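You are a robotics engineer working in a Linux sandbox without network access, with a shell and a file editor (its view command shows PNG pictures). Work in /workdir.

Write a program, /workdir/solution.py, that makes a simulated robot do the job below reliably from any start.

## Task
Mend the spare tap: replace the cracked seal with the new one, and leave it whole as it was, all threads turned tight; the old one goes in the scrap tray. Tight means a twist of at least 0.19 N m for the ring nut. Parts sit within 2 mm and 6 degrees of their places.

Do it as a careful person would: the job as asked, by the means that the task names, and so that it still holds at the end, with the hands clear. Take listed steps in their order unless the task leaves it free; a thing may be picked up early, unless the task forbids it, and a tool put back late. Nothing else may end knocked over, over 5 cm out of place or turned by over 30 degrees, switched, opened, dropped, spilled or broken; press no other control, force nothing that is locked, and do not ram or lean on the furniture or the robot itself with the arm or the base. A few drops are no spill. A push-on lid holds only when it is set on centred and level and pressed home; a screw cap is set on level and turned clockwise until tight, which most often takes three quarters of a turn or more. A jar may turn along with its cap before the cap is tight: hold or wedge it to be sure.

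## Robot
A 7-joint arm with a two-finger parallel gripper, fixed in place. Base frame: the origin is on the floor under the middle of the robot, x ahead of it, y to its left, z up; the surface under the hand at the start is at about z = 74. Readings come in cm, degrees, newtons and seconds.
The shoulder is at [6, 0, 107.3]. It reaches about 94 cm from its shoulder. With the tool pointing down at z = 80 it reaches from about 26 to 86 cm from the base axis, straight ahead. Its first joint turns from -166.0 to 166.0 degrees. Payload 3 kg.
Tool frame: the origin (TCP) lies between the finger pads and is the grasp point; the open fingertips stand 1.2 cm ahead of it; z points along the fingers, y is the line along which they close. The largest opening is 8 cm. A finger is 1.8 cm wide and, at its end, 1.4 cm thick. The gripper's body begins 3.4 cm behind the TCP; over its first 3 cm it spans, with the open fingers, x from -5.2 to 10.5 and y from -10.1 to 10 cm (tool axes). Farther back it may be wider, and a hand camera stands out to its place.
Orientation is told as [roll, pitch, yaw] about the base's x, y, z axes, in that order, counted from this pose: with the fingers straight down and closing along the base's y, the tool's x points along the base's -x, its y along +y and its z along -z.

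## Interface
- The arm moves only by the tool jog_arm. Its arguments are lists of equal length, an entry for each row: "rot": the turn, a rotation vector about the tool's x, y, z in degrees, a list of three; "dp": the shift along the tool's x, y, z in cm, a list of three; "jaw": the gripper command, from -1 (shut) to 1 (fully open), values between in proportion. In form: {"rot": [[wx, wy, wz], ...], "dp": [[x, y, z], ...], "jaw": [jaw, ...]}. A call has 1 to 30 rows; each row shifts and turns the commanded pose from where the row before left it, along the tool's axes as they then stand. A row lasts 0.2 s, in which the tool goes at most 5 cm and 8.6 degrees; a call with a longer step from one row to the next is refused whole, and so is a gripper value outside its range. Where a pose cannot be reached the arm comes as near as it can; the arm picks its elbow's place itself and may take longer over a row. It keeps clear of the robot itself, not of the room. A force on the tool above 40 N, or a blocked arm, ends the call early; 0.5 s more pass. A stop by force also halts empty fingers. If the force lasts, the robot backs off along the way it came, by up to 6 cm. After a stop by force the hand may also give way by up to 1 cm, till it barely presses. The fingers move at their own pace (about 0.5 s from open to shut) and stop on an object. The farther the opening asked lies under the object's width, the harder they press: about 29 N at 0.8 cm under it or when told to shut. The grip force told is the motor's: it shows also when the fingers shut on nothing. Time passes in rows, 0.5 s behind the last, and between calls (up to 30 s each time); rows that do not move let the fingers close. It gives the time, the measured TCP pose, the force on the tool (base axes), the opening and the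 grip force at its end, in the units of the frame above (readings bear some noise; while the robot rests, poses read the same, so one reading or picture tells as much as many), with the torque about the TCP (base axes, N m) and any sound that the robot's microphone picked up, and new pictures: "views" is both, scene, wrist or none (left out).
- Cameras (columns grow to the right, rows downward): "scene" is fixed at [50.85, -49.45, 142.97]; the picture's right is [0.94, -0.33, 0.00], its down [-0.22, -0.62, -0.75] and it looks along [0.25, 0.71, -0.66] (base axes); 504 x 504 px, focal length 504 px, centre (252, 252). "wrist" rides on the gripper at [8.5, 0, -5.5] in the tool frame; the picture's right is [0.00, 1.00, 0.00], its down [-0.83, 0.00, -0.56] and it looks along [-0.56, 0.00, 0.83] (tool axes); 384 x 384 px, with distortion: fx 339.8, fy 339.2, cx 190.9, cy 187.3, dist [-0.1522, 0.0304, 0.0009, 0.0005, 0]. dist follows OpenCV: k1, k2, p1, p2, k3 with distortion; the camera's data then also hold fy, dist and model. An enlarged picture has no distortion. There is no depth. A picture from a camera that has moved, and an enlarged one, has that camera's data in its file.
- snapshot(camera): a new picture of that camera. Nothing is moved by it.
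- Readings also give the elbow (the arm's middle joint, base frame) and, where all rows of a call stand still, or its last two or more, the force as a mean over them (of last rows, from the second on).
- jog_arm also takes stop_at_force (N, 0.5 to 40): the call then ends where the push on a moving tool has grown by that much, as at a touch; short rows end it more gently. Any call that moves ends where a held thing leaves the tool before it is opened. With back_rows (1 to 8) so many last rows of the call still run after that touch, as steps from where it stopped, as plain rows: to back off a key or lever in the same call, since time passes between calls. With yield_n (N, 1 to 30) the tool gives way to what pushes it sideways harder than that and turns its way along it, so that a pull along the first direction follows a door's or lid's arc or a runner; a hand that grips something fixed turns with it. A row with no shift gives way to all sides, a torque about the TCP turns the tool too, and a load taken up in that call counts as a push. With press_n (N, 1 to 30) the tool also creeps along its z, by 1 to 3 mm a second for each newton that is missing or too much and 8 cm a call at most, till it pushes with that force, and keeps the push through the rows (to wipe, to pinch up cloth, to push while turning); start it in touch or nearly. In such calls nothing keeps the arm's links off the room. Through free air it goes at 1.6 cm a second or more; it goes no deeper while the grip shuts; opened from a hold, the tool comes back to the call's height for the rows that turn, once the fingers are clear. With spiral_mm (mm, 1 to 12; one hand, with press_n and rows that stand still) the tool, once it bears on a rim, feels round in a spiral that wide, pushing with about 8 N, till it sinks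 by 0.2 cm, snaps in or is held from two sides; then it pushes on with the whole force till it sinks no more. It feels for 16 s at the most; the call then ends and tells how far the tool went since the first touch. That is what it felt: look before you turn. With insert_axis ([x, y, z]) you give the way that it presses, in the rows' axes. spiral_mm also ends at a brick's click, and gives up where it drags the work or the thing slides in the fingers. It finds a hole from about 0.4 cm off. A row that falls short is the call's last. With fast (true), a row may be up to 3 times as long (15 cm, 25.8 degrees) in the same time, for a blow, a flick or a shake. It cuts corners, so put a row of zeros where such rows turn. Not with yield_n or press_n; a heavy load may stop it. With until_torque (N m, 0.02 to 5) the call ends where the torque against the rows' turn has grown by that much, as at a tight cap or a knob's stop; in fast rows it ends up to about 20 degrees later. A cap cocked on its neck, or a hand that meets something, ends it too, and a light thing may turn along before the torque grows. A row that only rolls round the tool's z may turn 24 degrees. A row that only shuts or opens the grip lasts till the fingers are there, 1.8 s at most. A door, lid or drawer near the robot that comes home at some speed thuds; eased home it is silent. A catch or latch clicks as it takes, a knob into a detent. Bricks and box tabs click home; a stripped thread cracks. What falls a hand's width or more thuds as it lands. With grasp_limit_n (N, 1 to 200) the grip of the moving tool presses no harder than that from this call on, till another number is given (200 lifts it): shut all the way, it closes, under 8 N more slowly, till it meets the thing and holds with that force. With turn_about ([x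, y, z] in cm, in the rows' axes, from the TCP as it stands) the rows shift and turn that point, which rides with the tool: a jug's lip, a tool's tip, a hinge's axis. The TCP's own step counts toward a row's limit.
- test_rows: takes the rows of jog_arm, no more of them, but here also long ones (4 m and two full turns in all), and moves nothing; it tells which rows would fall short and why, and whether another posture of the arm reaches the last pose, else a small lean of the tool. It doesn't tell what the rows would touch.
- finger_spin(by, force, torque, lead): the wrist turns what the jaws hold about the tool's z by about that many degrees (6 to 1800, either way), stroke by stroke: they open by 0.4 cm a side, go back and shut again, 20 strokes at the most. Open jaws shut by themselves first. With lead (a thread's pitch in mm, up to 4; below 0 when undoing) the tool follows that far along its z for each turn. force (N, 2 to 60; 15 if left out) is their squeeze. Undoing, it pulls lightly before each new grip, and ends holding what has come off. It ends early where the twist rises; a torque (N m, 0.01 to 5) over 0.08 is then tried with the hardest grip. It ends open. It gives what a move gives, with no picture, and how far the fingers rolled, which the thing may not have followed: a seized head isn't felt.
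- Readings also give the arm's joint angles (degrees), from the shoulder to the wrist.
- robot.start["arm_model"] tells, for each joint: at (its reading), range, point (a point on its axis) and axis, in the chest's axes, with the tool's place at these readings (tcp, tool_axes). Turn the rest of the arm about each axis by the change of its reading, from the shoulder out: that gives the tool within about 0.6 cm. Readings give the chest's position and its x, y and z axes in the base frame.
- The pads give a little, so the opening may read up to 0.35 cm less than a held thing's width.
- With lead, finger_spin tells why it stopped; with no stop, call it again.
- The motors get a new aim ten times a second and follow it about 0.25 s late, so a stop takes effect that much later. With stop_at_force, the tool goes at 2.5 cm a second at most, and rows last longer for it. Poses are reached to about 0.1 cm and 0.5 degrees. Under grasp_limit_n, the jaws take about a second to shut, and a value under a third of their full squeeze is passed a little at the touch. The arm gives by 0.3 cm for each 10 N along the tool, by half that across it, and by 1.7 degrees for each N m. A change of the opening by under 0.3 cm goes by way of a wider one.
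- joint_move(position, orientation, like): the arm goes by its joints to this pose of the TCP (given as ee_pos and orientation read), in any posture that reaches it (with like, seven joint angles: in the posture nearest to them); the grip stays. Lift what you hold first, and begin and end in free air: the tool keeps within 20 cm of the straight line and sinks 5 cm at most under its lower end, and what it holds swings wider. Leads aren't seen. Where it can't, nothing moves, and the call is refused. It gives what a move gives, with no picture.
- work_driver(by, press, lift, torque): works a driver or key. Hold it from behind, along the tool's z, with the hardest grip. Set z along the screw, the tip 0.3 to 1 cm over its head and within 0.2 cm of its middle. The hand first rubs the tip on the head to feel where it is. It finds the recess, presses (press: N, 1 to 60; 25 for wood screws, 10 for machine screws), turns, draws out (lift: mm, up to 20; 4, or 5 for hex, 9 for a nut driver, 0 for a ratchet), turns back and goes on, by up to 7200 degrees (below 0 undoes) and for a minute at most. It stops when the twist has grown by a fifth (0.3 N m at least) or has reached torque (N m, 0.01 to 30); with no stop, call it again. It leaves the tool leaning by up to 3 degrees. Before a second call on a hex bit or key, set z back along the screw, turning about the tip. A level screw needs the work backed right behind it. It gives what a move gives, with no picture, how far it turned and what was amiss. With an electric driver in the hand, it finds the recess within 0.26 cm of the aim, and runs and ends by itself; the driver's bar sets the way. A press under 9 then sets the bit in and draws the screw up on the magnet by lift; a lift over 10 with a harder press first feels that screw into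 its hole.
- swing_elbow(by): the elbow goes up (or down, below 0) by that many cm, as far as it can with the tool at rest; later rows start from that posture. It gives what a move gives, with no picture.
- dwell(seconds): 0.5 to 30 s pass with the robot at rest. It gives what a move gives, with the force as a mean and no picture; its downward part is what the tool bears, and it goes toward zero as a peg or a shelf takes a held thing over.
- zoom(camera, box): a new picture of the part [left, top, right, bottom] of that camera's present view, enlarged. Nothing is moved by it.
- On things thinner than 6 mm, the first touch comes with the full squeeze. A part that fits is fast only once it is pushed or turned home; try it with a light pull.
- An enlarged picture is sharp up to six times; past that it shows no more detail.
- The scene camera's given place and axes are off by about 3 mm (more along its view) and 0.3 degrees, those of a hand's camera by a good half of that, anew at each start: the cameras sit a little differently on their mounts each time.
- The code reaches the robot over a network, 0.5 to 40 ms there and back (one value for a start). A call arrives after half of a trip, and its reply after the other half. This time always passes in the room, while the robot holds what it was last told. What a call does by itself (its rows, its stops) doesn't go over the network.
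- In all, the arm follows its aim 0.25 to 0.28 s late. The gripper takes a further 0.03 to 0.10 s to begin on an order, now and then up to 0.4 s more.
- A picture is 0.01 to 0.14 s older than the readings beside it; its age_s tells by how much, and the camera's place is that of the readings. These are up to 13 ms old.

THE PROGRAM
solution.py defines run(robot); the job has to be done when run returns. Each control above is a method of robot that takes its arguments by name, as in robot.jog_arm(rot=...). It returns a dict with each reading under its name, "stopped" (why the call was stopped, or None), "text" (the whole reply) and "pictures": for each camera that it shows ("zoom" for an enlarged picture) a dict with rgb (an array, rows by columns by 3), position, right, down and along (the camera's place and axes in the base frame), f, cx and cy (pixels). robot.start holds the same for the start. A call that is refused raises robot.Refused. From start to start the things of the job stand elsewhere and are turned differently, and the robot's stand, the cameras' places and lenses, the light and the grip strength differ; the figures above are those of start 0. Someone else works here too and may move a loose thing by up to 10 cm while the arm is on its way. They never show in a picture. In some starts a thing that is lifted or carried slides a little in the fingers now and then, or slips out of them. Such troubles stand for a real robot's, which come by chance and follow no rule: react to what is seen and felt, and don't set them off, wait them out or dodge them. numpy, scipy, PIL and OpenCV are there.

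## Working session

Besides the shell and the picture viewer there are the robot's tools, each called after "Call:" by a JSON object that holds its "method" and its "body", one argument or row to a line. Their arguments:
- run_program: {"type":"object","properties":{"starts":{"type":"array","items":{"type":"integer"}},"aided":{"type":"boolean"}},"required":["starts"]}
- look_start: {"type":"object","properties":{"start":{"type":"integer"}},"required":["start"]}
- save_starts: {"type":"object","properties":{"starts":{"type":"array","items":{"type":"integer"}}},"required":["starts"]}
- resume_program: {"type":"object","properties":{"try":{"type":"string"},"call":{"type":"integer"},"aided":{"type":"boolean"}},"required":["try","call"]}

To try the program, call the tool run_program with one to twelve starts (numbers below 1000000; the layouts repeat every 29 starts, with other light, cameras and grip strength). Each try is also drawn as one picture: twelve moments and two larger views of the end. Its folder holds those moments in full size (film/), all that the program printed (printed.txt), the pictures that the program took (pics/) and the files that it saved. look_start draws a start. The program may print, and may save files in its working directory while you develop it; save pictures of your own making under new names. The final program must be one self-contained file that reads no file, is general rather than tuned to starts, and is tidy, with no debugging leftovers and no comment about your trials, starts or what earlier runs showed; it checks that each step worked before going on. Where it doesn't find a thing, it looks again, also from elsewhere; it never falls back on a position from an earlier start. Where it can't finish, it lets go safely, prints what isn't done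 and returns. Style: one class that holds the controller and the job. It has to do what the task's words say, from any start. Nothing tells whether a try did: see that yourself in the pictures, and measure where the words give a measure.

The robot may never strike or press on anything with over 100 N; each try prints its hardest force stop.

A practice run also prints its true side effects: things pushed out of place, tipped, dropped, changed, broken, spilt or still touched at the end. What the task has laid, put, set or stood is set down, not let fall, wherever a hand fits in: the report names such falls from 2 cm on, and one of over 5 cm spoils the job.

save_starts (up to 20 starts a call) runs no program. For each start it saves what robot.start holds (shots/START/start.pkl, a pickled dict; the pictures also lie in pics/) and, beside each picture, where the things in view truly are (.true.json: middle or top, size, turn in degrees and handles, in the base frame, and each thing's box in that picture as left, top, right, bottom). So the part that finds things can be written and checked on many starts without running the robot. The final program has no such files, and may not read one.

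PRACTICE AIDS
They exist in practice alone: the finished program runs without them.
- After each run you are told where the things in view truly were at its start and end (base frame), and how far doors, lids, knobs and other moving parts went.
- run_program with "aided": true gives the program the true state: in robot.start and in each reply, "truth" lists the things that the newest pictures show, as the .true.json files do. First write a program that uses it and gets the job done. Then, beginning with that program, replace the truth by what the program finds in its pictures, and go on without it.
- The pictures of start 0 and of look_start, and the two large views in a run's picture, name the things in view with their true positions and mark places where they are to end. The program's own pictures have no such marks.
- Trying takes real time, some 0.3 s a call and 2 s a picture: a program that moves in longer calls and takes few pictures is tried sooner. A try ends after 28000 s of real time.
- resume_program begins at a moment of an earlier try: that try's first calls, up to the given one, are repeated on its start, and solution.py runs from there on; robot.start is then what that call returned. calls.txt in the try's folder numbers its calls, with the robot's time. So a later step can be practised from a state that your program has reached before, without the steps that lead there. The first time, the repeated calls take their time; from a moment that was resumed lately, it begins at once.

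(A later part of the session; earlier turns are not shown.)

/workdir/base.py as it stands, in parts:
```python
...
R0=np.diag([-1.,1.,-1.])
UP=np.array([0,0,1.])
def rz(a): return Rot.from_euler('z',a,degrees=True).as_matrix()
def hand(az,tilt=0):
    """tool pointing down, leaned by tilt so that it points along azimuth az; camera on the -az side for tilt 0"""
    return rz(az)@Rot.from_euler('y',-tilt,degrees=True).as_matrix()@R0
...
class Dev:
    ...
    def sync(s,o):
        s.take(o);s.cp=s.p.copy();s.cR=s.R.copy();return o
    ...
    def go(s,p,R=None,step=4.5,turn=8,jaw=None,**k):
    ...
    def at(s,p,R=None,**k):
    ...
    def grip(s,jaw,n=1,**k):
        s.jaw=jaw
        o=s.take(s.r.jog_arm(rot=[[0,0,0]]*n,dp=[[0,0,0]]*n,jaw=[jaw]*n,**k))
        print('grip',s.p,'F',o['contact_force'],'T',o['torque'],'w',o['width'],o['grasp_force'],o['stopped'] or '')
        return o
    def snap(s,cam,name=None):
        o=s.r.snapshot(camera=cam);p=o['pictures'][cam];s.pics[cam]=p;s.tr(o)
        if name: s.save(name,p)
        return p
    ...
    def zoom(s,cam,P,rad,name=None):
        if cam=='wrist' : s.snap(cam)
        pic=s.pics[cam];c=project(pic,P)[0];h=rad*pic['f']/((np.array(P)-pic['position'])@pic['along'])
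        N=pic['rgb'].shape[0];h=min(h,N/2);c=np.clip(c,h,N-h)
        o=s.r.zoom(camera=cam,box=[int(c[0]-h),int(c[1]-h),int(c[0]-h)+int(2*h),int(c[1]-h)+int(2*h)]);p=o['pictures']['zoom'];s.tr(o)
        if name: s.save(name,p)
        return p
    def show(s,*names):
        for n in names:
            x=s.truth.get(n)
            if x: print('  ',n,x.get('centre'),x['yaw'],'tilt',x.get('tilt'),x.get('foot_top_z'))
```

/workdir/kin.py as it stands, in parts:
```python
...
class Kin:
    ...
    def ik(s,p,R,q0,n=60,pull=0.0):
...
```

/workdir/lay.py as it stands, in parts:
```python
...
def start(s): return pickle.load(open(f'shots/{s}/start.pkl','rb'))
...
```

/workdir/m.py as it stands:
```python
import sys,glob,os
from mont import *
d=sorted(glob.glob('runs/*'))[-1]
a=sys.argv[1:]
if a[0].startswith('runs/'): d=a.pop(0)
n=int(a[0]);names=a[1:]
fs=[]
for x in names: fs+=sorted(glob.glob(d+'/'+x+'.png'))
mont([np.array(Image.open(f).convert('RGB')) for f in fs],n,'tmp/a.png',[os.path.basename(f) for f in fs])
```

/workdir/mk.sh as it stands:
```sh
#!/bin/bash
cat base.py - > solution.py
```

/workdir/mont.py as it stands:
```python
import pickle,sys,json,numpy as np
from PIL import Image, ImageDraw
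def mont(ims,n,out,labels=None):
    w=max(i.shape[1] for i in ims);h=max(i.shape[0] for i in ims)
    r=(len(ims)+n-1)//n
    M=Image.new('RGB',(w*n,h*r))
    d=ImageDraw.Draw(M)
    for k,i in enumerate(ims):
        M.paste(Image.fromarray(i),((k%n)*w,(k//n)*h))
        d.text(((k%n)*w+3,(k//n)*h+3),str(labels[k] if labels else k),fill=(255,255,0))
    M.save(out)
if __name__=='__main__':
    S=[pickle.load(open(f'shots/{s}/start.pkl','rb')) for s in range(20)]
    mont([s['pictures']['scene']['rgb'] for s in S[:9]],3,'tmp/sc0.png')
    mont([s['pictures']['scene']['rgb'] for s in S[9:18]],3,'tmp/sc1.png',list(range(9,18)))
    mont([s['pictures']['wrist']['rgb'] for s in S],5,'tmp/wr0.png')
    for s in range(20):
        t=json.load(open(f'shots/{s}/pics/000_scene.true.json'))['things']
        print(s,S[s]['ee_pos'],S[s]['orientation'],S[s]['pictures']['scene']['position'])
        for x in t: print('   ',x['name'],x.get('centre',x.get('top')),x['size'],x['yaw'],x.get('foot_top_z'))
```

Call:
{"method": "resume_program", "body": {
  "try": "runs/010_start1",
  "call": 99,
  "aided": true
}}

```text
start 1: the program ran to its end; ended at 174 s after 19 calls; force stops 1, the hardest at 40 N; side effects: none; picture: runs/011_start1/film.png
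truly, at the start (base frame, cm): tap body middle [66.1, 26.8, 82.2], turned -121.0 degrees; new seal middle [68.5, 3.3, 74.5], turned 135.0 degrees; tap spout middle [60.8, 30.0, 82.7], turned -121.0 degrees; glide ring middle [66.0, 26.8, 85.0], turned -121.0 degrees; cover ring middle [66.1, 26.8, 87.9], turned -121.0 degrees; tap lever middle [63.7, 28.2, 90.0], turned -121.0 degrees; ring nut middle [66.1, 26.8, 86.4], turned -121.0 degrees; cracked seal middle [66.1, 26.8, 79.0], turned -121.0 degrees; scrap top [48.4, 15.0, 74.4], turned 179.0 degrees; soap bottle middle [55.0, -29.0, 79.4], turned -90.0 degrees
truly, at the end (base frame, cm): tap body middle [66.1, 26.8, 82.2], turned -121.0 degrees; new seal middle [68.5, 3.3, 74.5], turned 135.0 degrees; tap spout middle [55.7, 45.0, 77.2], turned -90.0 degrees; glide ring middle [61.9, 45.1, 79.5], turned -89.0 degrees; tap lever middle [63.7, -10.7, 75.4], turned -120.0 degrees; ring nut middle [52.2, -3.9, 74.8], turned -16.0 degrees; cracked seal middle [66.1, 26.7, 79.0], turned -121.0 degrees; scrap top [48.4, 15.0, 74.4], turned 179.0 degrees; scrap tray middle [48.4, 15.0, 75.2], turned 179.0 degrees; leaflet middle [91.4, 23.5, 87.3], turned -91.0 degrees
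go [60.94 29.89 82.6 ] err [ 0.02 -0.18  0.86] [0.1  0.17 0.2 ] F [-0.7, -0.7, 1.0] T [0.02, -0.03, -0.01] w 7.92 0.0 stopped in row 7: the force on the tool passed its limit at 
at [60.94 29.89 82.6 ] [(0.86, 0.3)] [-94.6, -62.4, 113.4, 105.6, 66.6, 62.2, 22.7] [-0.7, -0.7, 1.0]
grip [60.96 29.74 83.47] F [1.0, 0.8, 1.1] T [0.01, -0.01, 0.1] w 1.84 31.8 
   tap spout [60.7, 29.9, 82.6] -121.0 tilt 2 [79.1, 86.1]
   glide ring [66.0, 26.8, 85.1] -120.0 tilt 2 [84.5, 85.7]
go [60.94 29.89 83.  ] err [ 0.04 -0.09  0.48] [0.1  0.17 0.1 ] F [-1.7, -1.5, 10.6] T [-0.07, 0.08, 0.0] w 1.84 31.8 
go [60.94 29.89 84.  ] err [ 0.05 -0.06 -0.13] [-0.05 -0.09  0.1 ] F [2.4, -1.5, -3.0] T [0.08, 0.08, 0.01] w 1.84 31.8 
go [60.94 29.89 86.  ] err [-0.02 -0.05 -0.16] [ 0.   0.  -0.1] F [3.2, -1.5, -3.3] T [0.05, 0.04, 0.05] w 1.84 31.7 
go [60.94 29.89 88.  ] err [ 0.02 -0.02 -0.08] [0.  0.  0.1] F [1.8, -2.2, -2.0] T [0.01, -0.01, -0.01] w 1.84 32.1 
go [60.94 29.89 90.  ] err [-0.11  0.07 -0.04] [-0.05 -0.09  0.  ] F [0.4, 0.0, -3.1] T [0.02, 0.04, -0.04] w 1.84 32.0 
go [60.94 29.89 92.  ] err [ 0.03 -0.03 -0.01] [0. 0. 0.] F [0.2, 0.8, -2.4] T [0.05, 0.05, -0.01] w 1.84 31.9 
go [60.94 29.89 95.  ] err [0.06 0.05 0.02] [0. 0. 0.] F [0.0, 0.2, -2.2] T [0.02, 0.0, 0.02] w 1.84 31.5 
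   tap spout [60.7, 30.1, 94.1] -121.0 tilt 0 [90.9, 97.3]
   glide ring [66.1, 26.9, 96.4] -121.0 tilt 0 [95.9, 96.9]
   tap body [66.1, 26.8, 82.2] -121.0 tilt 0 [74.0, 90.4]
go [56. 45. 95.] err [0.05 0.04 0.08] [-0.1 -0.2  0.3] F [0.1, 0.6, -1.9] T [0.01, 0.03, -0.01] w 1.84 32.2 
go [56. 45. 79.] err [-0.16  0.04  0.03] [ 0.1  0.  -0.2] F [-0.2, 0.4, -1.0] T [0.0, 0.06, 0.03] w 1.84 32.4 
go [56.  45.  76.5] err [-0.03  0.    1.62] [ 0.1  0.1 -0.2] F [-1.3, 0.9, -0.8] T [0.1, -0.03, 0.02] w 1.84 32.1 stopped in row 5: the force on the tool changed by as much a
grip [55.88 45.04 78.12] F [-0.5, -0.3, 0.2] T [0.02, -0.03, 0.02] w 4.06 0.0 
go [55.97 45.   96.12] err [ 0.13 -0.07 -0.18] [-0.1 -0.  -0. ] F [0.2, 0.1, -0.3] T [-0.03, -0.02, 0.0] w 8.01 0.1 
   tap spout [55.7, 45.0, 77.2] -90.0 tilt 0 [74.0, 80.4]
   glide ring [61.9, 45.1, 79.5] -89.0 tilt 0 [79.0, 80.0]
   new seal [68.5, 3.3, 74.5] 135.0 tilt 0 [74.0, 75.0]
```

```bash
cd /workdir; d=$(ls -d runs/* | tail -1); tail -1 $d/calls.txt; head -8 $d/printed.txt;  python3 m.py 4 's?' 'w?'
```

```text
118 174.5 s snapshot
go [60.94 29.89 82.6 ] err [ 0.02 -0.18  0.86] [0.1  0.17 0.2 ] F [-0.7, -0.7, 1.0] T [0.02, -0.03, -0.01] w 7.92 0.0 stopped in row 7: the force on the tool passed its limit at 
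at [60.94 29.89 82.6 ] [(0.86, 0.3)] [-94.6, -62.4, 113.4, 105.6, 66.6, 62.2, 22.7] [-0.7, -0.7, 1.0]
grip [60.96 29.74 83.47] F [1.0, 0.8, 1.1] T [0.01, -0.01, 0.1] w 1.84 31.8 
   tap spout [60.7, 29.9, 82.6] -121.0 tilt 2 [79.1, 86.1]
   glide ring [66.0, 26.8, 85.1] -120.0 tilt 2 [84.5, 85.7]
go [60.94 29.89 83.  ] err [ 0.04 -0.09  0.48] [0.1  0.17 0.1 ] F [-1.7, -1.5, 10.6] T [-0.07, 0.08, 0.0] w 1.84 31.8 
go [60.94 29.89 84.  ] err [ 0.05 -0.06 -0.13] [-0.05 -0.09  0.1 ] F [2.4, -1.5, -3.0] T [0.08, 0.08, 0.01] w 1.84 31.8 
go [60.94 29.89 86.  ] err [-0.02 -0.05 -0.16] [ 0.   0.  -0.1] F [3.2, -1.5, -3.3] T [0.05, 0.04, 0.05] w 1.84 31.7 
```

View /workdir/tmp/a.png

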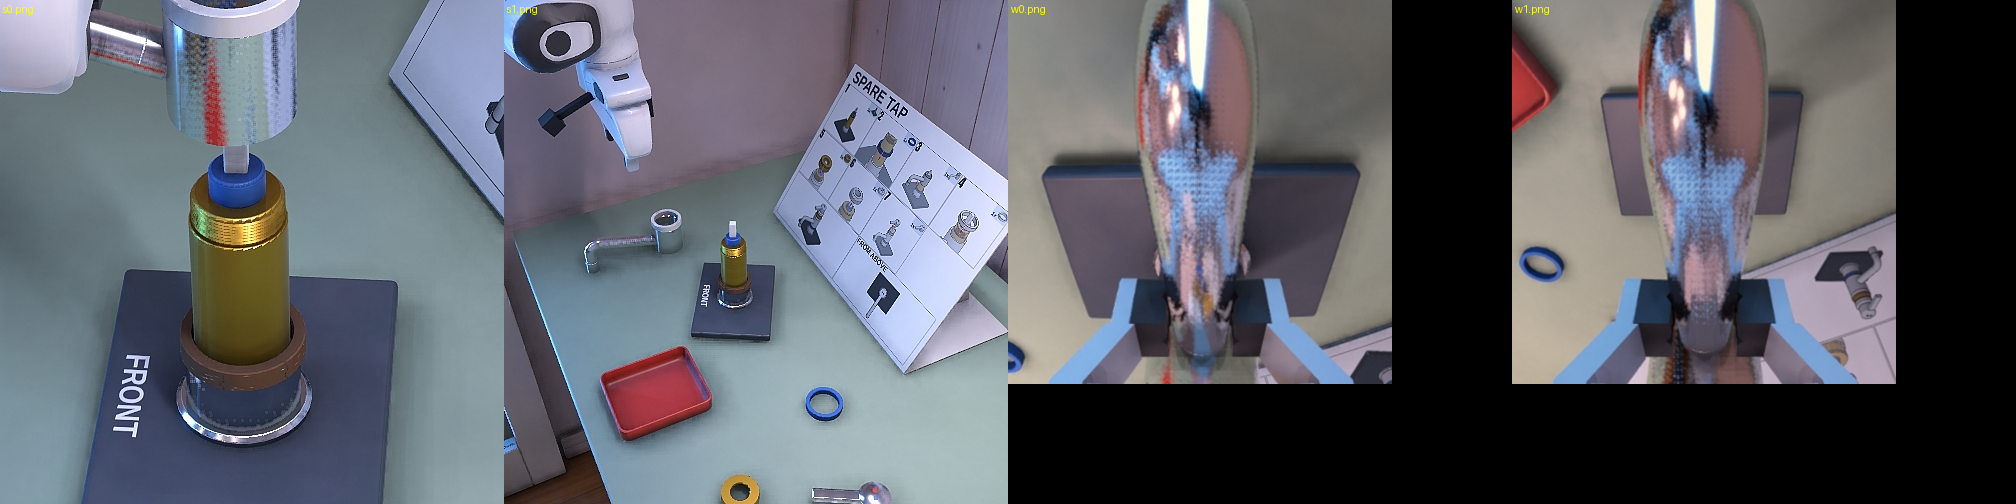

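```bash
cd /workdir
cat kin.py >> base.py
./mk.sh <<'E'
import pickle
def run(robot):
    s=Dev(robot);s.snap('scene');K=Kin(pickle.load(open('/workdir/shots/1/start.pkl','rb')))
    A=np.array([66.08,26.8,0]);Z=lambda z:A+UP*z
    az=24-50;R=hand(az,70)@rz(180);zt=R[:,2]
    P=Z(100)-zt*8
    q=K.ik(P,R,np.radians([40,30,0,110,-110,55,-25]));print(np.degrees(q))
    s.go(s.p+UP*10)
    o=s.sync(robot.joint_move(position=P.tolist(),orientation=Rot.from_matrix(R@R0).as_euler('xyz',degrees=True).tolist(),like=np.degrees(q).tolist()));print(o['text'])
    h=rz(az)[:,0]
    s.at(Z(79.3)-5*h,R,step=2);s.snap('wrist','w0')
    G=Z(79.0)-zt*0.5+UP*0.2
    s.go(G,step=.5,stop_at_force=6);s.at(G);s.snap('wrist','w1');s.zoom('scene',Z(83),14,'s0')
    s.grip(-1,grasp_limit_n=12);s.show('cracked seal')
    for z in (1,3,6,9,13): s.go(G+UP*z,step=.5,stop_at_force=8)
    s.snap('wrist','w2');s.show('cracked seal','tap body');s.snap('scene','s1')
E
```

```text
(no output)
```

Call:
{"method": "resume_program", "body": {
  "try": "runs/011_start1",
  "call": 118,
  "aided": true
}}

```text
start 1: the program ran to its end; ended at 202 s after 21 calls; force stops 1, the hardest at 40 N; side effects: mt worn is still touched; picture: runs/012_start1/film.png
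truly, at the start (base frame, cm): tap body middle [66.1, 26.8, 82.2], turned -121.0 degrees; new seal middle [68.5, 3.3, 74.5], turned 135.0 degrees; tap spout middle [60.8, 30.0, 82.7], turned -121.0 degrees; glide ring middle [66.0, 26.8, 85.0], turned -121.0 degrees; cover ring middle [66.1, 26.8, 87.9], turned -121.0 degrees; tap lever middle [63.7, 28.2, 90.0], turned -121.0 degrees; ring nut middle [66.1, 26.8, 86.4], turned -121.0 degrees; cracked seal middle [66.1, 26.8, 79.0], turned -121.0 degrees; scrap top [48.4, 15.0, 74.4], turned 179.0 degrees; soap bottle middle [55.0, -29.0, 79.4], turned -90.0 degrees
truly, at the end (base frame, cm): tap body middle [66.1, 26.8, 82.2], turned -121.0 degrees; new seal middle [68.5, 3.3, 74.5], turned 135.0 degrees; tap spout middle [55.6, 45.1, 77.2], turned -90.0 degrees; glide ring middle [61.9, 45.1, 79.5], turned -89.0 degrees; tap lever middle [63.7, -10.7, 75.4], turned -120.0 degrees; ring nut middle [52.2, -3.9, 74.8], turned -16.0 degrees; cracked seal middle [66.2, 26.8, 92.0], turned -121.0 degrees; scrap top [48.4, 15.0, 74.4], turned 179.0 degrees; leaflet middle [91.4, 23.5, 87.3], turned -91.0 degrees; scrap tray middle [48.4, 15.0, 75.2], turned 179.0 degrees
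[ 41.35  11.06   1.19 124.13 -90.36  61.14 -48.59]
go [ 56.    44.96 105.96] err [0.17 0.03 0.06] [ 0.1 -0.  -0. ] F [-0.8, -0.8, -0.7] T [-0.02, 0.04, 0.01] w 8.01 0.0 
time_s: 180.1
ee_pos: [59.26, 30.11, 102.72]
orientation: [-0.3, 70.1, 153.8]
contact_force: [0.7, -0.9, 0.2]
torque: [0.0, 0.0, 0.02]
width: 8.01
grasp_force: 0.1
joint angles: [40.7, 11.1, 1.9, 124.2, -90.6, 61.3, -48.3]
elbow: [16.51, 9.42, 136.54]
chest position: [0.0, 0.03, 107.28]
chest axes: [[1.0, 0.0, 0.0], [0.0, 1.0, 0.0], [0.0, 0.0, 1.0]]
stops so far: 2, the hardest at 40 N
at [61.59 28.99 79.3 ] [(0.11, 0.1), (0.07, 0.1), (0.06, 0.1), (0.1, 0.1)] [40.1, 42.1, 0.0, 113.0, -103.1, 61.9, -25.9] [0.7, 0.4, -0.5]
go [65.66 27.01 79.37] err [-0.01  0.03 -0.01] [ 0.08 -0.15  0.08] F [0.2, 0.0, 0.6] T [0.02, -0.03, 0.01] w 8.01 0.1 
at [65.66 27.01 79.37] [(0.03, 0.1)] [37.3, 44.1, -1.9, 108.8, -105.4, 58.5, -27.5] [-0.1, 0.3, 0.7]
grip [65.65 27.04 79.35] F [0.5, -1.2, -0.6] T [-0.04, 0.04, 0.02] w 5.05 9.8 
   cracked seal [66.1, 26.7, 79.0] -121.0 tilt 0 [78.5, 79.5]
go [65.66 27.01 80.37] err [-0.01  0.03 -0.04] [ 0.02 -0.12 -0.01] F [0.5, 0.5, -0.5] T [0.01, -0.04, 0.02] w 5.05 9.1 
go [65.66 27.01 82.37] err [ 0.01  0.01 -0.09] [ 0.11 -0.16 -0.03] F [0.8, -0.1, -0.1] T [-0.01, -0.02, 0.01] w 5.05 9.1 
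go [65.66 27.01 85.37] err [ 0.06  0.01 -0.05] [-0.01 -0.1   0.09] F [-1.1, -0.6, -0.2] T [-0.03, -0.01, -0.01] w 5.05 9.7 
go [65.66 27.01 88.37] err [ 0.13 -0.05  0.07] [-0.06 -0.19 -0.01] F [0.5, -0.2, 0.8] T [0.04, 0.01, 0.01] w 5.05 9.6 
go [65.66 27.01 92.37] err [ 0.1  -0.02 -0.1 ] [-0.03 -0.21  0.09] F [-0.4, 0.1, 0.2] T [0.01, -0.03, -0.03] w 5.05 9.3 
   cracked seal [66.2, 26.8, 92.0] -121.0 tilt 0 [91.4, 92.5]
   tap body [66.1, 26.8, 82.2] -121.0 tilt 0 [74.0, 90.4]
```

```bash
cd /workdir; d=$(ls -d runs/* | tail -1); tail -1 $d/calls.txt; head -2 $d/printed.txt;  python3 m.py 3 's?' 'w?'
```

```text
139 201.8 s snapshot
[ 41.35  11.06   1.19 124.13 -90.36  61.14 -48.59]
go [ 56.    44.96 105.96] err [0.17 0.03 0.06] [ 0.1 -0.  -0. ] F [-0.8, -0.8, -0.7] T [-0.02, 0.04, 0.01] w 8.01 0.0 
```

View /workdir/tmp/a.png

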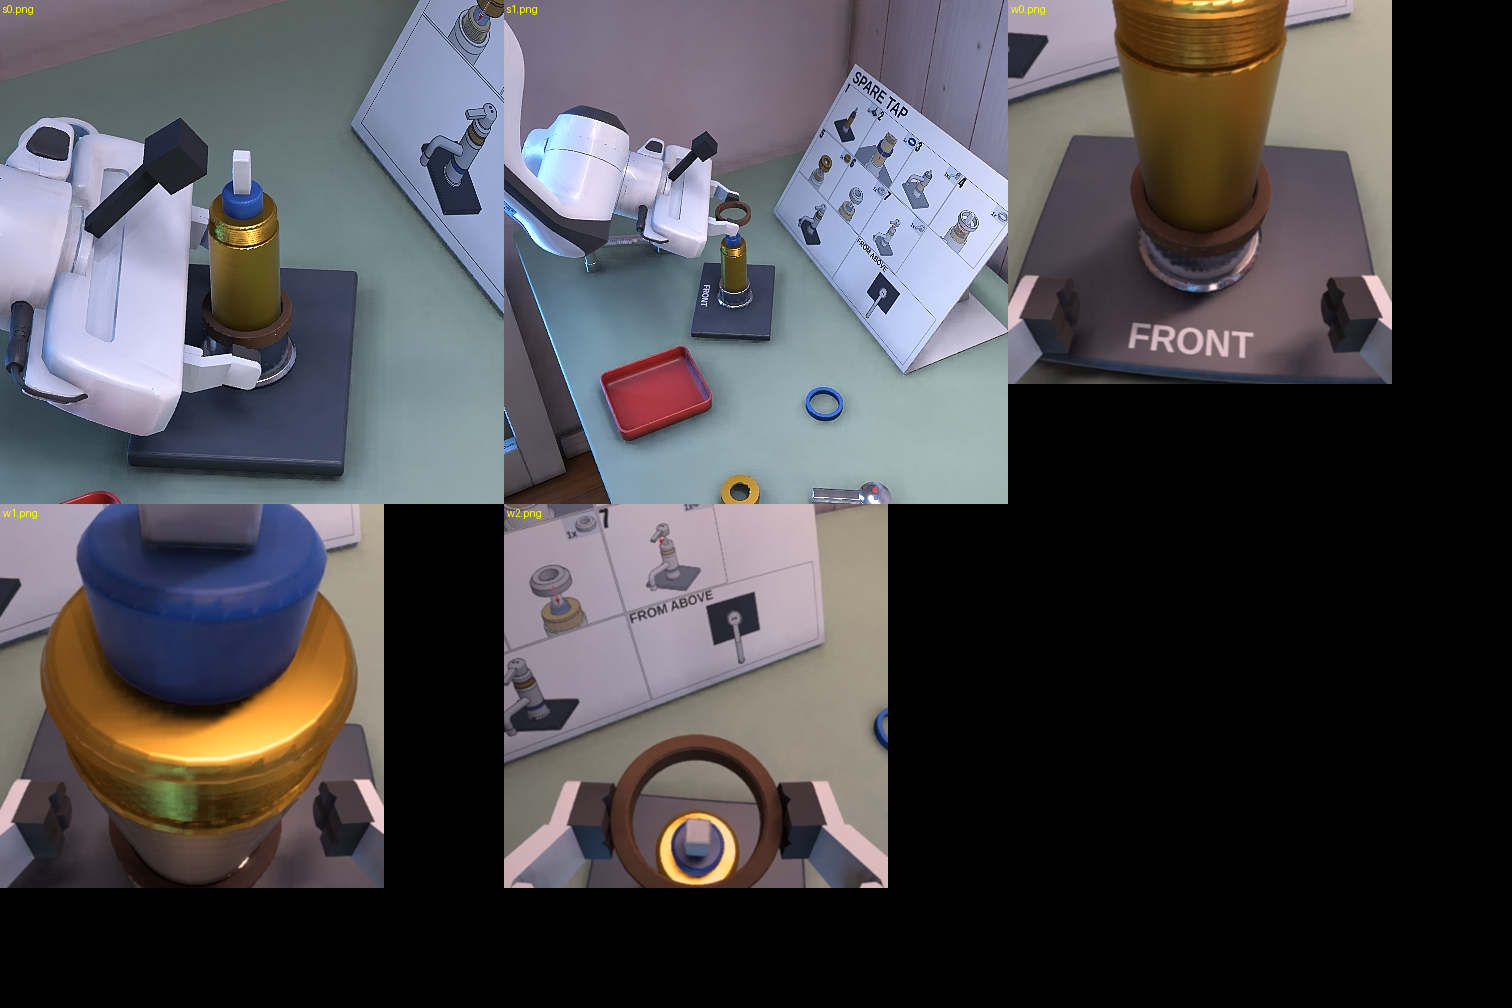

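```bash
cd /workdir
./mk.sh <<'E'
import pickle
def run(robot):
    s=Dev(robot);s.snap('scene');s.v=False
    A=np.array([66.08,26.8,0]);Z=lambda z:A+UP*z
    az=24-50
    T=np.array([48.4,15,0]);R=hand(az,35)@rz(180)
    s.go(s.p+UP*3);s.go(T+UP*95,R);s.at(T+UP*78.5,R,step=2);s.go(T+UP*75,step=.3,stop_at_force=2);s.snap('wrist','w0');s.show('cracked seal')
    s.grip(0.55);s.go(s.cp+UP*15);s.snap('scene');s.show('cracked seal','scrap tray')
    S=np.array([68.5,3.3,0]);R=hand(-45,45)@rz(180)
    C=np.array([-0.55,0,0.85])
    s.go(S+UP*90-R@C,R,jaw=.8);s.v=True;s.at(S+UP*76-R@C,R,step=2);s.go(S+UP*74-R@C,step=.2,stop_at_force=2)
    zt=(s.p+R@C)[2];print('touch',zt)
    s.at(S+UP*(zt+.1)-R@C,R)
    s.grip(-1,grasp_limit_n=10)
    s.go(s.cp+UP*18,step=2);s.snap('wrist','w1');s.show('new seal')
    C=C+R.T@UP*(74.5-zt-.1);print(C)
    R=hand(az,45)@rz(180)
    s.at(Z(92.5)-R@C,R);s.snap('wrist','w2');s.show('new seal')
    s.at(Z(87.6)-R@C,R,step=1);s.snap('wrist');s.show('new seal')
    s.go(Z(83.6)-R@C,step=.3,stop_at_force=4);s.snap('wrist');s.show('new seal')
    s.zoom('scene',Z(84),8,'s0')
    s.grip(-1,grasp_limit_n=4)
    for t in (50,55,60,65,70,75,78,70):
        R=hand(az,t)@rz(180);s.go(Z(83.6)-R@C,R,turn=2);s.snap('scene');s.show('new seal')
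    s.zoom('scene',Z(84),8,'s1')
    s.go(Z(78.5)-R@C,step=.3,stop_at_force=3);s.snap('wrist','w3');s.show('new seal','tap body')
    s.zoom('scene',Z(84),8,'s2')
E
```

```text
(no output)
```

Call:
{"method": "resume_program", "body": {
  "try": "runs/012_start1",
  "call": 139,
  "aided": true
}}

```text
start 1: the program ran to its end; ended at 255 s after 60 calls; force stops 0; side effects: mt seal is still touched; picture: runs/013_start1/film.png
truly, at the start (base frame, cm): tap body middle [66.1, 26.8, 82.2], turned -121.0 degrees; new seal middle [68.5, 3.3, 74.5], turned 135.0 degrees; tap spout middle [60.8, 30.0, 82.7], turned -121.0 degrees; glide ring middle [66.0, 26.8, 85.0], turned -121.0 degrees; cover ring middle [66.1, 26.8, 87.9], turned -121.0 degrees; tap lever middle [63.7, 28.2, 90.0], turned -121.0 degrees; ring nut middle [66.1, 26.8, 86.4], turned -121.0 degrees; cracked seal middle [66.1, 26.8, 79.0], turned -121.0 degrees; scrap top [48.4, 15.0, 74.4], turned 179.0 degrees; soap bottle middle [55.0, -29.0, 79.4], turned -90.0 degrees
truly, at the end (base frame, cm): tap body middle [66.1, 26.8, 82.2], turned -121.0 degrees; new seal middle [66.0, 26.8, 83.5], turned 152.0 degrees; tap lever middle [63.7, -10.7, 75.4], turned -120.0 degrees; ring nut middle [52.2, -3.9, 74.8], turned -16.0 degrees; cracked seal middle [48.2, 15.0, 74.9], turned -122.0 degrees; scrap top [48.6, 14.9, 74.4], turned 179.0 degrees; scrap tray middle [48.6, 14.9, 75.2], turned 179.0 degrees; leaflet middle [91.4, 23.5, 87.3], turned -91.0 degrees
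0] w 5.07 10.3 
   new seal [68.4, 3.5, 92.4] 135.0 tilt 0 [91.9, 92.9]
[-0.63 -0.    0.93]
at [65.89 26.89 93.61] [(0.36, 0.1), (0.19, 0.1), (0.07, 0.1), (0.06, 0.1)] [27.3, 22.4, 1.7, 114.8, -73.0, 37.7, -66.4] [0.2, 0.8, 0.4]
   new seal [66.0, 26.8, 92.6] 154.0 tilt 0 [92.1, 93.1]
at [65.89 26.89 88.71] [(0.19, 0.1), (0.07, 0.1), (0.09, 0.1), (0.08, 0.1)] [28.1, 28.1, 0.5, 113.3, -78.2, 36.2, -59.9] [-0.4, 0.9, 0.3]
   new seal [66.0, 26.8, 87.6] 154.0 tilt 0 [87.1, 88.1]
go [65.89 26.89 84.71] err [ 0.08 -0.07  1.18] [-0.04 -0.09 -0.1 ] F [-0.7, -0.1, -0.5] T [-0.01, 0.01, 0.0] w 5.07 10.2 stopped in row 12: the force on the tool changed by as much 
   new seal [66.1, 26.8, 84.8] 154.0 tilt 0 [84.3, 85.3]
grip [65.97 26.82 85.88] F [-0.1, -0.1, -0.1] T [0.02, -0.01, 0.0] w 5.06 4.3 
go [65.8  26.94 84.69] err [ 0.02 -0.03  0.09] [0.3  0.19 0.13] F [2.0, -1.6, 0.3] T [0.0, -0.01, -0.03] w 5.06 4.0 
   new seal [66.1, 26.8, 83.7] 154.0 tilt 7 [82.9, 84.5]
go [65.72 26.98 84.66] err [ 0.02 -0.03  0.09] [0.14 0.15 0.08] F [1.7, -1.1, 1.3] T [0.02, 0.0, 0.01] w 5.06 3.7 
   new seal [66.1, 26.8, 83.7] 153.0 tilt 7 [82.9, 84.5]
go [65.64 27.02 84.62] err [ 0.04 -0.03  0.06] [ 0.22  0.23 -0.03] F [1.9, -1.0, 1.3] T [0.02, -0.03, -0.03] w 5.06 3.3 
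   new seal [66.1, 26.8, 83.7] 153.0 tilt 7 [82.8, 84.5]
go [65.56 27.05 84.57] err [ 0.02 -0.04  0.07] [ 0.21  0.34 -0.11] F [2.8, -0.6, 1.7] T [-0.02, -0.03, 0.03] w 5.06 3.9 
   new seal [66.1, 26.8, 83.7] 153.0 tilt 8 [82.8, 84.5]
go [65.49 27.09 84.52] err [ 0.01 -0.02  0.03] [ 0.13  0.27 -0.1 ] F [3.9, -1.0, 0.5] T [0.0, -0.03, 0.0] w 5.06 3.6 
   new seal [66.0, 26.8, 83.6] 152.0 tilt 8 [82.8, 84.5]
go [65.42 27.12 84.46] err [-0.01 -0.03  0.01] [ 0.42  0.35 -0.03] F [3.5, -1.4, 0.4] T [-0.01, 0.0, 0.0] w 5.06 3.6 
   new seal [66.0, 26.8, 83.6] 152.0 tilt 8 [82.8, 84.5]
go [65.38 27.14 84.42] err [-0.01 -0.03  0.01] [ 0.23  0.   -0.02] F [3.4, -0.2, 0.4] T [0.01, -0.05, -0.01] w 5.05 3.6 
   new seal [66.0, 26.8, 83.6] 152.0 tilt 8 [82.8, 84.5]
go [65.49 27.09 84.52] err [-0.07  0.01  0.04] [ 0.43  0.35 -0.04] F [3.7, -1.5, 0.0] T [-0.02, 0.04, 0.0] w 5.05 3.5 
   new seal [66.0, 26.8, 83.7] 152.0 tilt 5 [82.9, 84.4]
go [65.49 27.09 79.42] err [-0.08  0.    4.93] [ 0.33  0.06 -0.05] F [-0.3, -1.0, 0.1] T [0.02, 0.01, 0.02] w 5.05 4.1 stopped in row 3: the force on the tool changed by as much a
   new seal [66.0, 26.8, 83.5] 152.0 tilt 4 [82.8, 84.2]
   tap body [66.1, 26.8, 82.2] -121.0 tilt 0 [74.0, 90.4]
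```

```bash
cd /workdir; d=$(ls -d runs/* | tail -1); tail -1 $d/calls.txt; head -22 $d/printed.txt;  python3 m.py 4 's?' 'w?'
```

```text
199 254.9 s zoom
go [48.4 15.  75. ] err [ 0.04 -0.09  1.75] [-0.09 -0.18  0.1 ] F [0.3, 0.0, -1.1] T [0.01, 0.0, -0.04] w 5.01 9.6 stopped in row 8: the force on the tool changed by as much a
   cracked seal [48.6, 14.8, 76.2] -121.0 tilt 25 [74.5, 77.9]
grip [48.45 14.92 76.76] F [0.8, 0.2, -0.2] T [0.01, 0.03, -0.03] w 6.24 0.0 
   cracked seal [48.2, 15.0, 74.9] -122.0 tilt 0 [74.4, 75.4]
   scrap tray [48.6, 14.9, 75.2] 179.0 tilt 0 [74.0, 76.5]
at [68.35  3.45 76.99] [(0.04, 0.2), (0.05, 0.2), (0.07, 0.2), (0.04, 0.2)] [17.5, 40.2, -11.6, 112.6, -91.2, 28.0, -40.5] [0.3, 0.3, 0.1]
go [68.35  3.45 74.99] err [0.09 0.04 0.52] [-0.24 -0.04  0.06] F [0.2, 0.6, 0.2] T [0.01, -0.01, 0.04] w 7.24 0.1 stopped in row 10: the force on the tool changed by as much 
touch 74.52005050633883
at [68.35  3.45 75.61] [(0.03, 0.3)] [17.7, 42.1, -11.6, 111.5, -91.9, 28.3, -39.3] [-0.2, 0.0, 0.4]
grip [68.33  3.43 75.63] F [-0.2, 0.6, -0.8] T [0.0, -0.02, -0.01] w 5.07 9.5 
go [68.35  3.45 93.61] err [-0.02  0.15 -0.13] [ 0.2  -0.2  -0.02] F [0.1, 0.4, -0.4] T [0.01, 0.0, 0.0] w 5.07 10.3 
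   new seal [68.4, 3.5, 92.4] 135.0 tilt 0 [91.9, 92.9]
[-0.63 -0.    0.93]
at [65.89 26.89 93.61] [(0.36, 0.1), (0.19, 0.1), (0.07, 0.1), (0.06, 0.1)] [27.3, 22.4, 1.7, 114.8, -73.0, 37.7, -66.4] [0.2, 0.8, 0.4]
   new seal [66.0, 26.8, 92.6] 154.0 tilt 0 [92.1, 93.1]
at [65.89 26.89 88.71] [(0.19, 0.1), (0.07, 0.1), (0.09, 0.1), (0.08, 0.1)] [28.1, 28.1, 0.5, 113.3, -78.2, 36.2, -59.9] [-0.4, 0.9, 0.3]
   new seal [66.0, 26.8, 87.6] 154.0 tilt 0 [87.1, 88.1]
go [65.89 26.89 84.71] err [ 0.08 -0.07  1.18] [-0.04 -0.09 -0.1 ] F [-0.7, -0.1, -0.5] T [-0.01, 0.01, 0.0] w 5.07 10.2 stopped in row 12: the force on the tool changed by as much 
   new seal [66.1, 26.8, 84.8] 154.0 tilt 0 [84.3, 85.3]
grip [65.97 26.82 85.88] F [-0.1, -0.1, -0.1] T [0.02, -0.01, 0.0] w 5.06 4.3 
go [65.8  26.94 84.69] err [ 0.02 -0.03  0.09] [0.3  0.19 0.13] F [2.0, -1.6, 0.3] T [0.0, -0.01, -0.03] w 5.06 4.0 
   new seal [66.1, 26.8, 83.7] 154.0 tilt 7 [82.9, 84.5]
```

View /workdir/tmp/a.png

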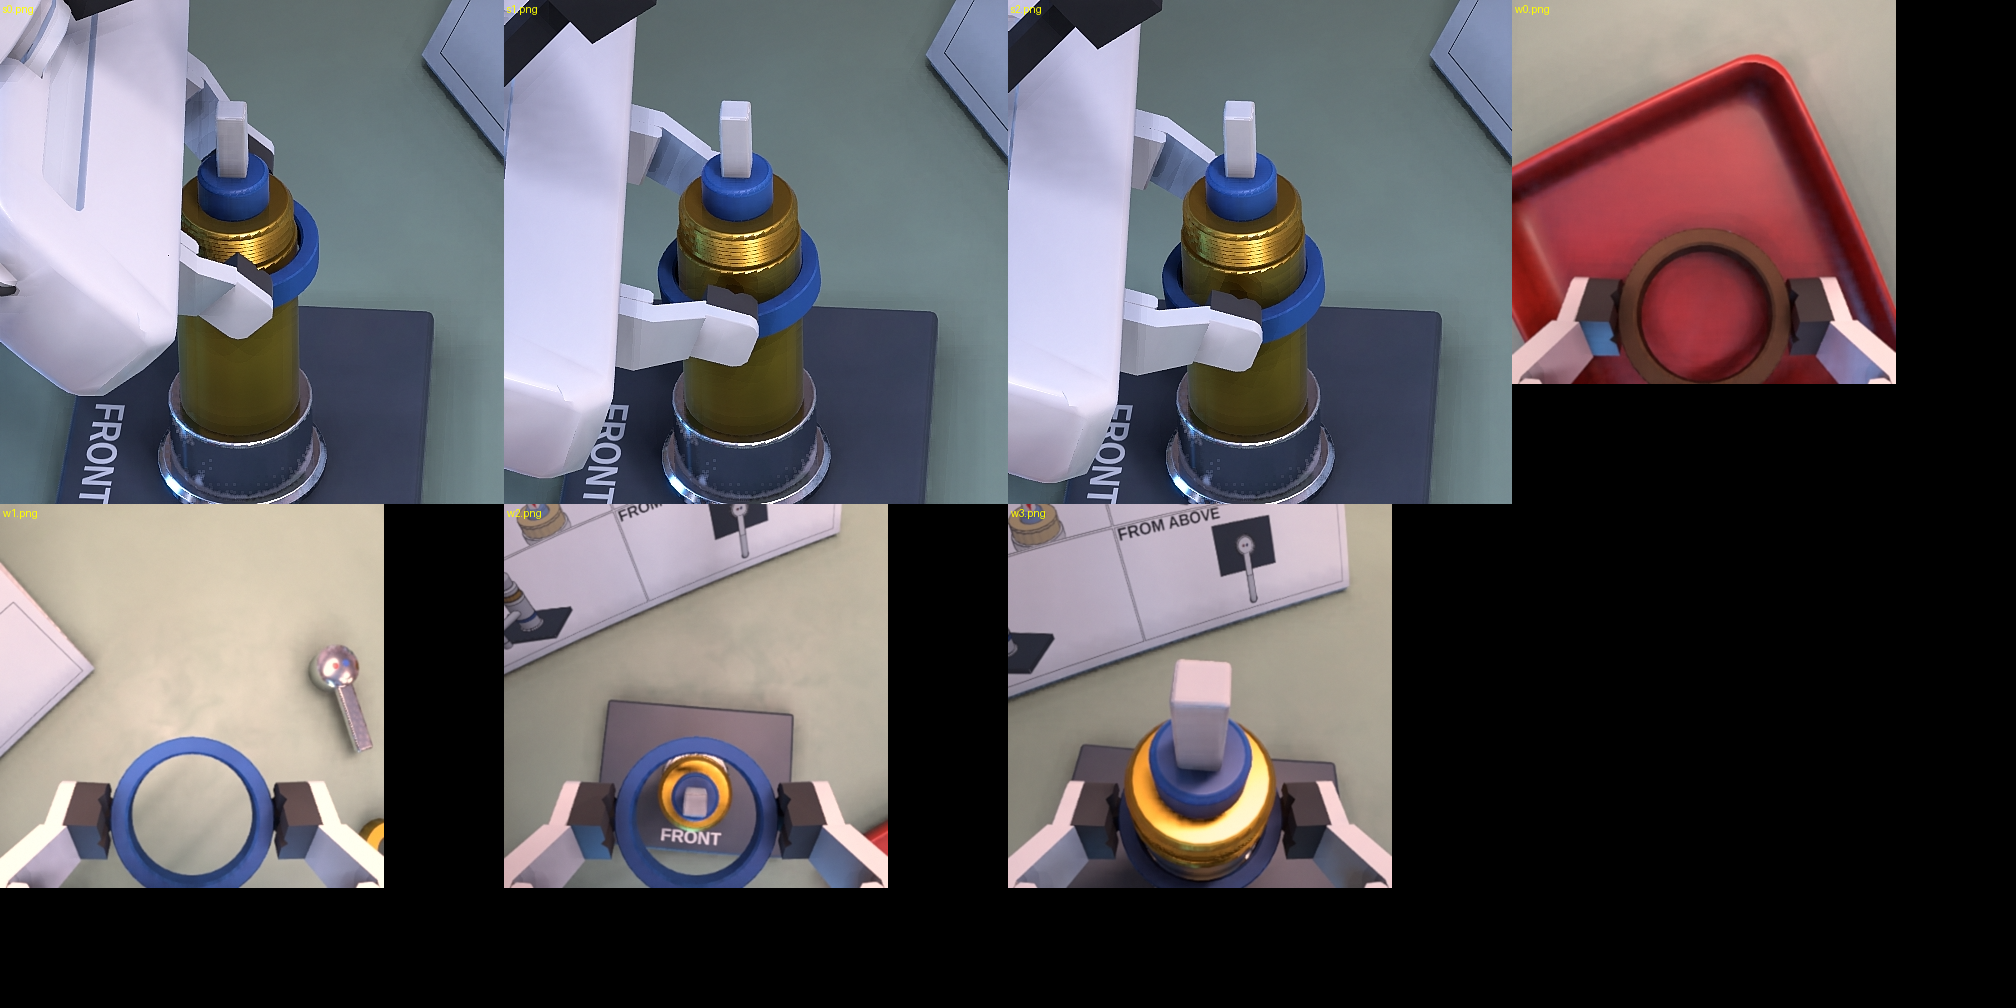

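```bash
cd /workdir
./mk.sh <<'E'
import pickle
def run(robot):
    s=Dev(robot);s.snap('scene');K=Kin(pickle.load(open('/workdir/shots/1/start.pkl','rb')))
    A=np.array([66.08,26.8,0]);Z=lambda z:A+UP*z
    az=24-50;C=np.array([-0.63,0,0.93]);R=hand(az,70)@rz(180)
    s.grip(-1,grasp_limit_n=8)
    s.go(Z(79.6)-R@C,R,step=.4);s.go(Z(78.6)-R@C,step=.2,stop_at_force=3);s.snap('wrist');s.show('new seal','tap body')
    s.v=False
    s.grip(.8);s.go(s.cp-rz(az)[:,0]*6,step=2);s.go(s.cp+UP*24);s.snap('wrist');s.show('new seal','tap spout','glide ring')
    # spout
    P=np.array([61.9,45.08,0]);ph=180;d=rz(ph)[:,0];R=hand(ph,-16)
    Q=P+UP*103+5*d;q=K.ik(Q,R,np.radians([40,20,0,110,0,55,-140]));print(np.degrees(q))
    o=s.sync(robot.joint_move(position=Q.tolist(),orientation=Rot.from_matrix(R@R0).as_euler('xyz',degrees=True).tolist(),like=np.degrees(q).tolist()))
    s.v=True
    s.at(P+UP*82+5*d,R,jaw=0);s.snap('wrist','w0');s.go(P+UP*77.8+5*d,step=.5,stop_at_force=6);s.at(P+UP*77.8+5*d);s.zoom('scene',s.p,10,'s0')
    s.grip(-1,grasp_limit_n=200);s.go(s.cp+UP*17.5,step=1.5);s.snap('wrist','w1');s.show('tap spout','glide ring')
    ph=149;d=rz(ph)[:,0];R=hand(ph,-16)
    s.at(Z(95.3)+5*d,R,step=2,turn=4);s.snap('wrist','w2');s.show('tap spout','glide ring')
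    s.at(Z(91)+5*d,R,step=1)
    s.go(Z(84)+5*d,step=.5,stop_at_force=10);s.go(Z(82.8)+5*d,step=.2,stop_at_force=5);s.snap('wrist','w3');s.show('tap spout','glide ring');s.zoom('scene',s.p,10,'s1')
    s.grip(0);s.go(s.cp+UP*14,step=2);s.snap('scene');s.show('tap spout','glide ring','new seal','tap body')
    s.v=False
    N=np.array([52.2,-3.9,0]);s.go(N+UP*97,hand(120),jaw=.7);s.at(N+UP*75.6);s.grip(-1,grasp_limit_n=20);s.go(N+UP*95);s.go(Z(95),hand(170));s.v=True;s.at(Z(95));s.snap('wrist','w4');s.show('ring nut')
    s.at(Z(89.6),step=1)
    s.go(Z(87),step=.2,stop_at_force=4);s.snap('wrist');s.show('ring nut')
E
```

```text
(no output)
```

Call:
{"method": "resume_program", "body": {
  "try": "runs/013_start1",
  "call": 199,
  "aided": true
}}

```text
start 1: the program ran to its end; ended at 317 s after 61 calls; force stops 0; side effects: mt nut is still touched; picture: runs/014_start1/film.png
truly, at the start (base frame, cm): tap body middle [66.1, 26.8, 82.2], turned -121.0 degrees; new seal middle [68.5, 3.3, 74.5], turned 135.0 degrees; tap spout middle [60.8, 30.0, 82.7], turned -121.0 degrees; glide ring middle [66.0, 26.8, 85.0], turned -121.0 degrees; cover ring middle [66.1, 26.8, 87.9], turned -121.0 degrees; tap lever middle [63.7, 28.2, 90.0], turned -121.0 degrees; ring nut middle [66.1, 26.8, 86.4], turned -121.0 degrees; cracked seal middle [66.1, 26.8, 79.0], turned -121.0 degrees; scrap top [48.4, 15.0, 74.4], turned 179.0 degrees; soap bottle middle [55.0, -29.0, 79.4], turned -90.0 degrees
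truly, at the end (base frame, cm): tap body middle [66.1, 26.8, 82.2], turned -121.0 degrees; new seal middle [66.1, 26.8, 79.0], turned 151.0 degrees; tap spout middle [60.7, 30.0, 82.7], turned -121.0 degrees; glide ring middle [66.0, 26.8, 85.0], turned -120.0 degrees; tap lever middle [63.7, -10.7, 75.4], turned -120.0 degrees; ring nut middle [66.1, 26.8, 87.3], turned 36.0 degrees; cracked seal middle [48.2, 15.0, 74.9], turned -122.0 degrees; scrap top [48.6, 14.9, 74.4], turned 179.0 degrees; scrap tray middle [48.6, 14.9, 75.2], turned 179.0 degrees; leaflet middle [91.4, 23.5, 87.3], turned -91.0 degrees
, 25.6, -119.9] [-0.6, 0.1, -0.5]
go [56.9  45.08 77.8 ] err [ 0.07  0.01 -0.14] [-0.1  -0.2   0.07] F [-0.2, 0.5, -0.8] T [0.03, -0.02, 0.02] w 4.07 0.0 
at [56.9  45.08 77.8 ] [(0.18, 0.2), (0.11, 0.2), (0.09, 0.2), (0.1, 0.2)] [45.5, 43.9, -3.9, 103.3, -21.1, 22.4, -118.2] [-0.8, -0.6, -0.5]
grip [56.89 45.05 77.81] F [0.1, 1.4, 0.7] T [0.04, -0.1, 0.03] w 1.89 32.0 
go [56.9  45.08 95.3 ] err [ 0.06 -0.15  0.06] [-0.1  -0.3   0.07] F [0.3, -0.2, -2.8] T [0.03, 0.05, -0.01] w 1.89 32.3 
   tap spout [55.7, 44.9, 94.8] -90.0 tilt 0 [91.5, 98.0]
   glide ring [61.9, 45.0, 97.0] -89.0 tilt 0 [96.5, 97.5]
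at [61.79 29.38 95.3 ] [(0.11, 0.4), (0.11, 0.5), (0.04, 0.3), (0.14, 0.3)] [40.6, 18.9, -11.1, 114.2, -16.5, 40.6, -106.5] [0.3, 0.5, -1.3]
   tap spout [60.8, 30.0, 94.8] -121.0 tilt 0 [91.5, 98.1]
   glide ring [66.1, 26.8, 97.1] -121.0 tilt 0 [96.6, 97.6]
at [61.79 29.38 91.  ] [(0.09, 0.3), (0.08, 0.3), (0.02, 0.3)] [40.1, 23.3, -10.8, 114.9, -17.3, 35.7, -104.8] [-0.2, 0.2, -1.7]
go [61.79 29.38 84.  ] err [-0.02 -0.03  0.01] [0.15 0.26 0.2 ] F [2.3, -1.5, -0.1] T [0.0, -0.03, 0.07] w 1.89 32.0 
go [61.79 29.38 82.8 ] err [-0.01 -0.04  0.47] [0.15 0.26 0.2 ] F [0.5, -0.5, -0.2] T [0.03, -0.04, 0.03] w 1.89 32.1 stopped in row 7: the force on the tool changed by as much a
   tap spout [60.7, 30.0, 82.7] -121.0 tilt 0 [79.4, 85.9]
   glide ring [66.0, 26.8, 85.0] -121.0 tilt 0 [84.5, 85.5]
grip [61.74 29.38 83.25] F [-0.1, -0.6, 0.4] T [-0.03, 0.01, 0.0] w 3.98 0.0 
go [61.78 29.34 97.27] err [-0.11  0.12 -0.03] [-0.18 -0.48 -0.07] F [0.2, 0.0, 0.2] T [-0.02, 0.01, 0.0] w 3.98 0.1 
   tap spout [60.7, 30.0, 82.7] -121.0 tilt 0 [79.4, 85.9]
   glide ring [66.0, 26.8, 85.0] -120.0 tilt 0 [84.5, 85.5]
   new seal [66.1, 26.8, 79.0] 151.0 tilt 0 [78.5, 79.5]
   tap body [66.1, 26.8, 82.2] -121.0 tilt 0 [74.0, 90.4]
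grip [52.21 -3.87 75.59] F [0.2, -0.9, 0.2] T [-0.01, 0.0, -0.01] w 4.71 19.5 
at [66.08 26.8  95.  ] [(0.17, 0.2), (0.1, 0.2), (0.09, 0.2), (0.08, 0.2)] [33.0, 26.4, -10.2, 100.6, 5.8, 53.6, -149.8] [-0.2, -0.4, -1.4]
   ring nut [66.1, 26.8, 94.3] 34.0 tilt 0 [93.4, 95.2]
at [66.08 26.8  89.6 ] [(0.14, 0.2), (0.06, 0.3), (0.05, 0.2), (0.04, 0.2)] [33.8, 31.2, -10.9, 101.9, 7.8, 47.7, -151.0] [0.8, 0.2, -1.3]
go [66.08 26.8  87.  ] err [ 0.01 -0.03  1.06] [-0.12 -0.08 -0.2 ] F [1.0, 0.1, -0.1] T [-0.01, -0.03, -0.05] w 4.71 19.8 stopped in row 9: the force on the tool changed by as much a
   ring nut [66.1, 26.8, 87.3] 36.0 tilt 0 [86.4, 88.1]
```

```bash
cd /workdir; d=$(ls -d runs/* | tail -1); tail -1 $d/calls.txt; head -20 $d/printed.txt;  python3 m.py 4 's?' 'w?'
```

```text
260 316.6 s snapshot
grip [65.42 27.13 83.19] F [0.0, 0.1, -0.9] T [0.03, 0.01, 0.0] w 5.05 8.6 
go [65.49 27.09 80.51] err [-0.09 -0.06  0.03] [-0.12 -0.16 -0.09] F [-0.1, 0.7, -0.8] T [0.0, 0.0, 0.0] w 5.06 9.1 
go [65.49 27.09 79.51] err [-0.01  0.01  0.22] [-0.07 -0.07 -0.09] F [0.2, 0.3, 1.1] T [0.03, 0.0, -0.02] w 5.05 8.6 stopped in row 5: the force on the tool changed by as much a
   new seal [66.1, 26.8, 79.0] 151.0 tilt 0 [78.5, 79.5]
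   tap body [66.1, 26.8, 82.2] -121.0 tilt 0 [74.0, 90.4]
grip [65.48 27.09 79.72] F [-0.3, 0.1, -0.4] T [0.0, 0.0, -0.03] w 7.26 0.0 
   new seal [66.1, 26.8, 79.0] 151.0 tilt 0 [78.5, 79.5]
   tap spout [55.6, 45.1, 77.2] -90.0 tilt 0 [74.0, 80.4]
[  46.28   19.14   -3.02  102.39  -13.59   47.56 -128.25]
at [56.9  45.08 82.  ] [(0.14, 0.1), (0.03, 0.1)] [45.4, 38.7, -3.5, 105.2, -19.9, 25.6, -119.9] [-0.6, 0.1, -0.5]
go [56.9  45.08 77.8 ] err [ 0.07  0.01 -0.14] [-0.1  -0.2   0.07] F [-0.2, 0.5, -0.8] T [0.03, -0.02, 0.02] w 4.07 0.0 
at [56.9  45.08 77.8 ] [(0.18, 0.2), (0.11, 0.2), (0.09, 0.2), (0.1, 0.2)] [45.5, 43.9, -3.9, 103.3, -21.1, 22.4, -118.2] [-0.8, -0.6, -0.5]
grip [56.89 45.05 77.81] F [0.1, 1.4, 0.7] T [0.04, -0.1, 0.03] w 1.89 32.0 
go [56.9  45.08 95.3 ] err [ 0.06 -0.15  0.06] [-0.1  -0.3   0.07] F [0.3, -0.2, -2.8] T [0.03, 0.05, -0.01] w 1.89 32.3 
   tap spout [55.7, 44.9, 94.8] -90.0 tilt 0 [91.5, 98.0]
   glide ring [61.9, 45.0, 97.0] -89.0 tilt 0 [96.5, 97.5]
at [61.79 29.38 95.3 ] [(0.11, 0.4), (0.11, 0.5), (0.04, 0.3), (0.14, 0.3)] [40.6, 18.9, -11.1, 114.2, -16.5, 40.6, -106.5] [0.3, 0.5, -1.3]
   tap spout [60.8, 30.0, 94.8] -121.0 tilt 0 [91.5, 98.1]
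   glide ring [66.1, 26.8, 97.1] -121.0 tilt 0 [96.6, 97.6]
at [61.79 29.38 91.  ] [(0.09, 0.3), (0.08, 0.3), (0.02, 0.3)] [40.1, 23.3, -10.8, 114.9, -17.3, 35.7, -104.8] [-0.2, 0.2, -1.7]
```

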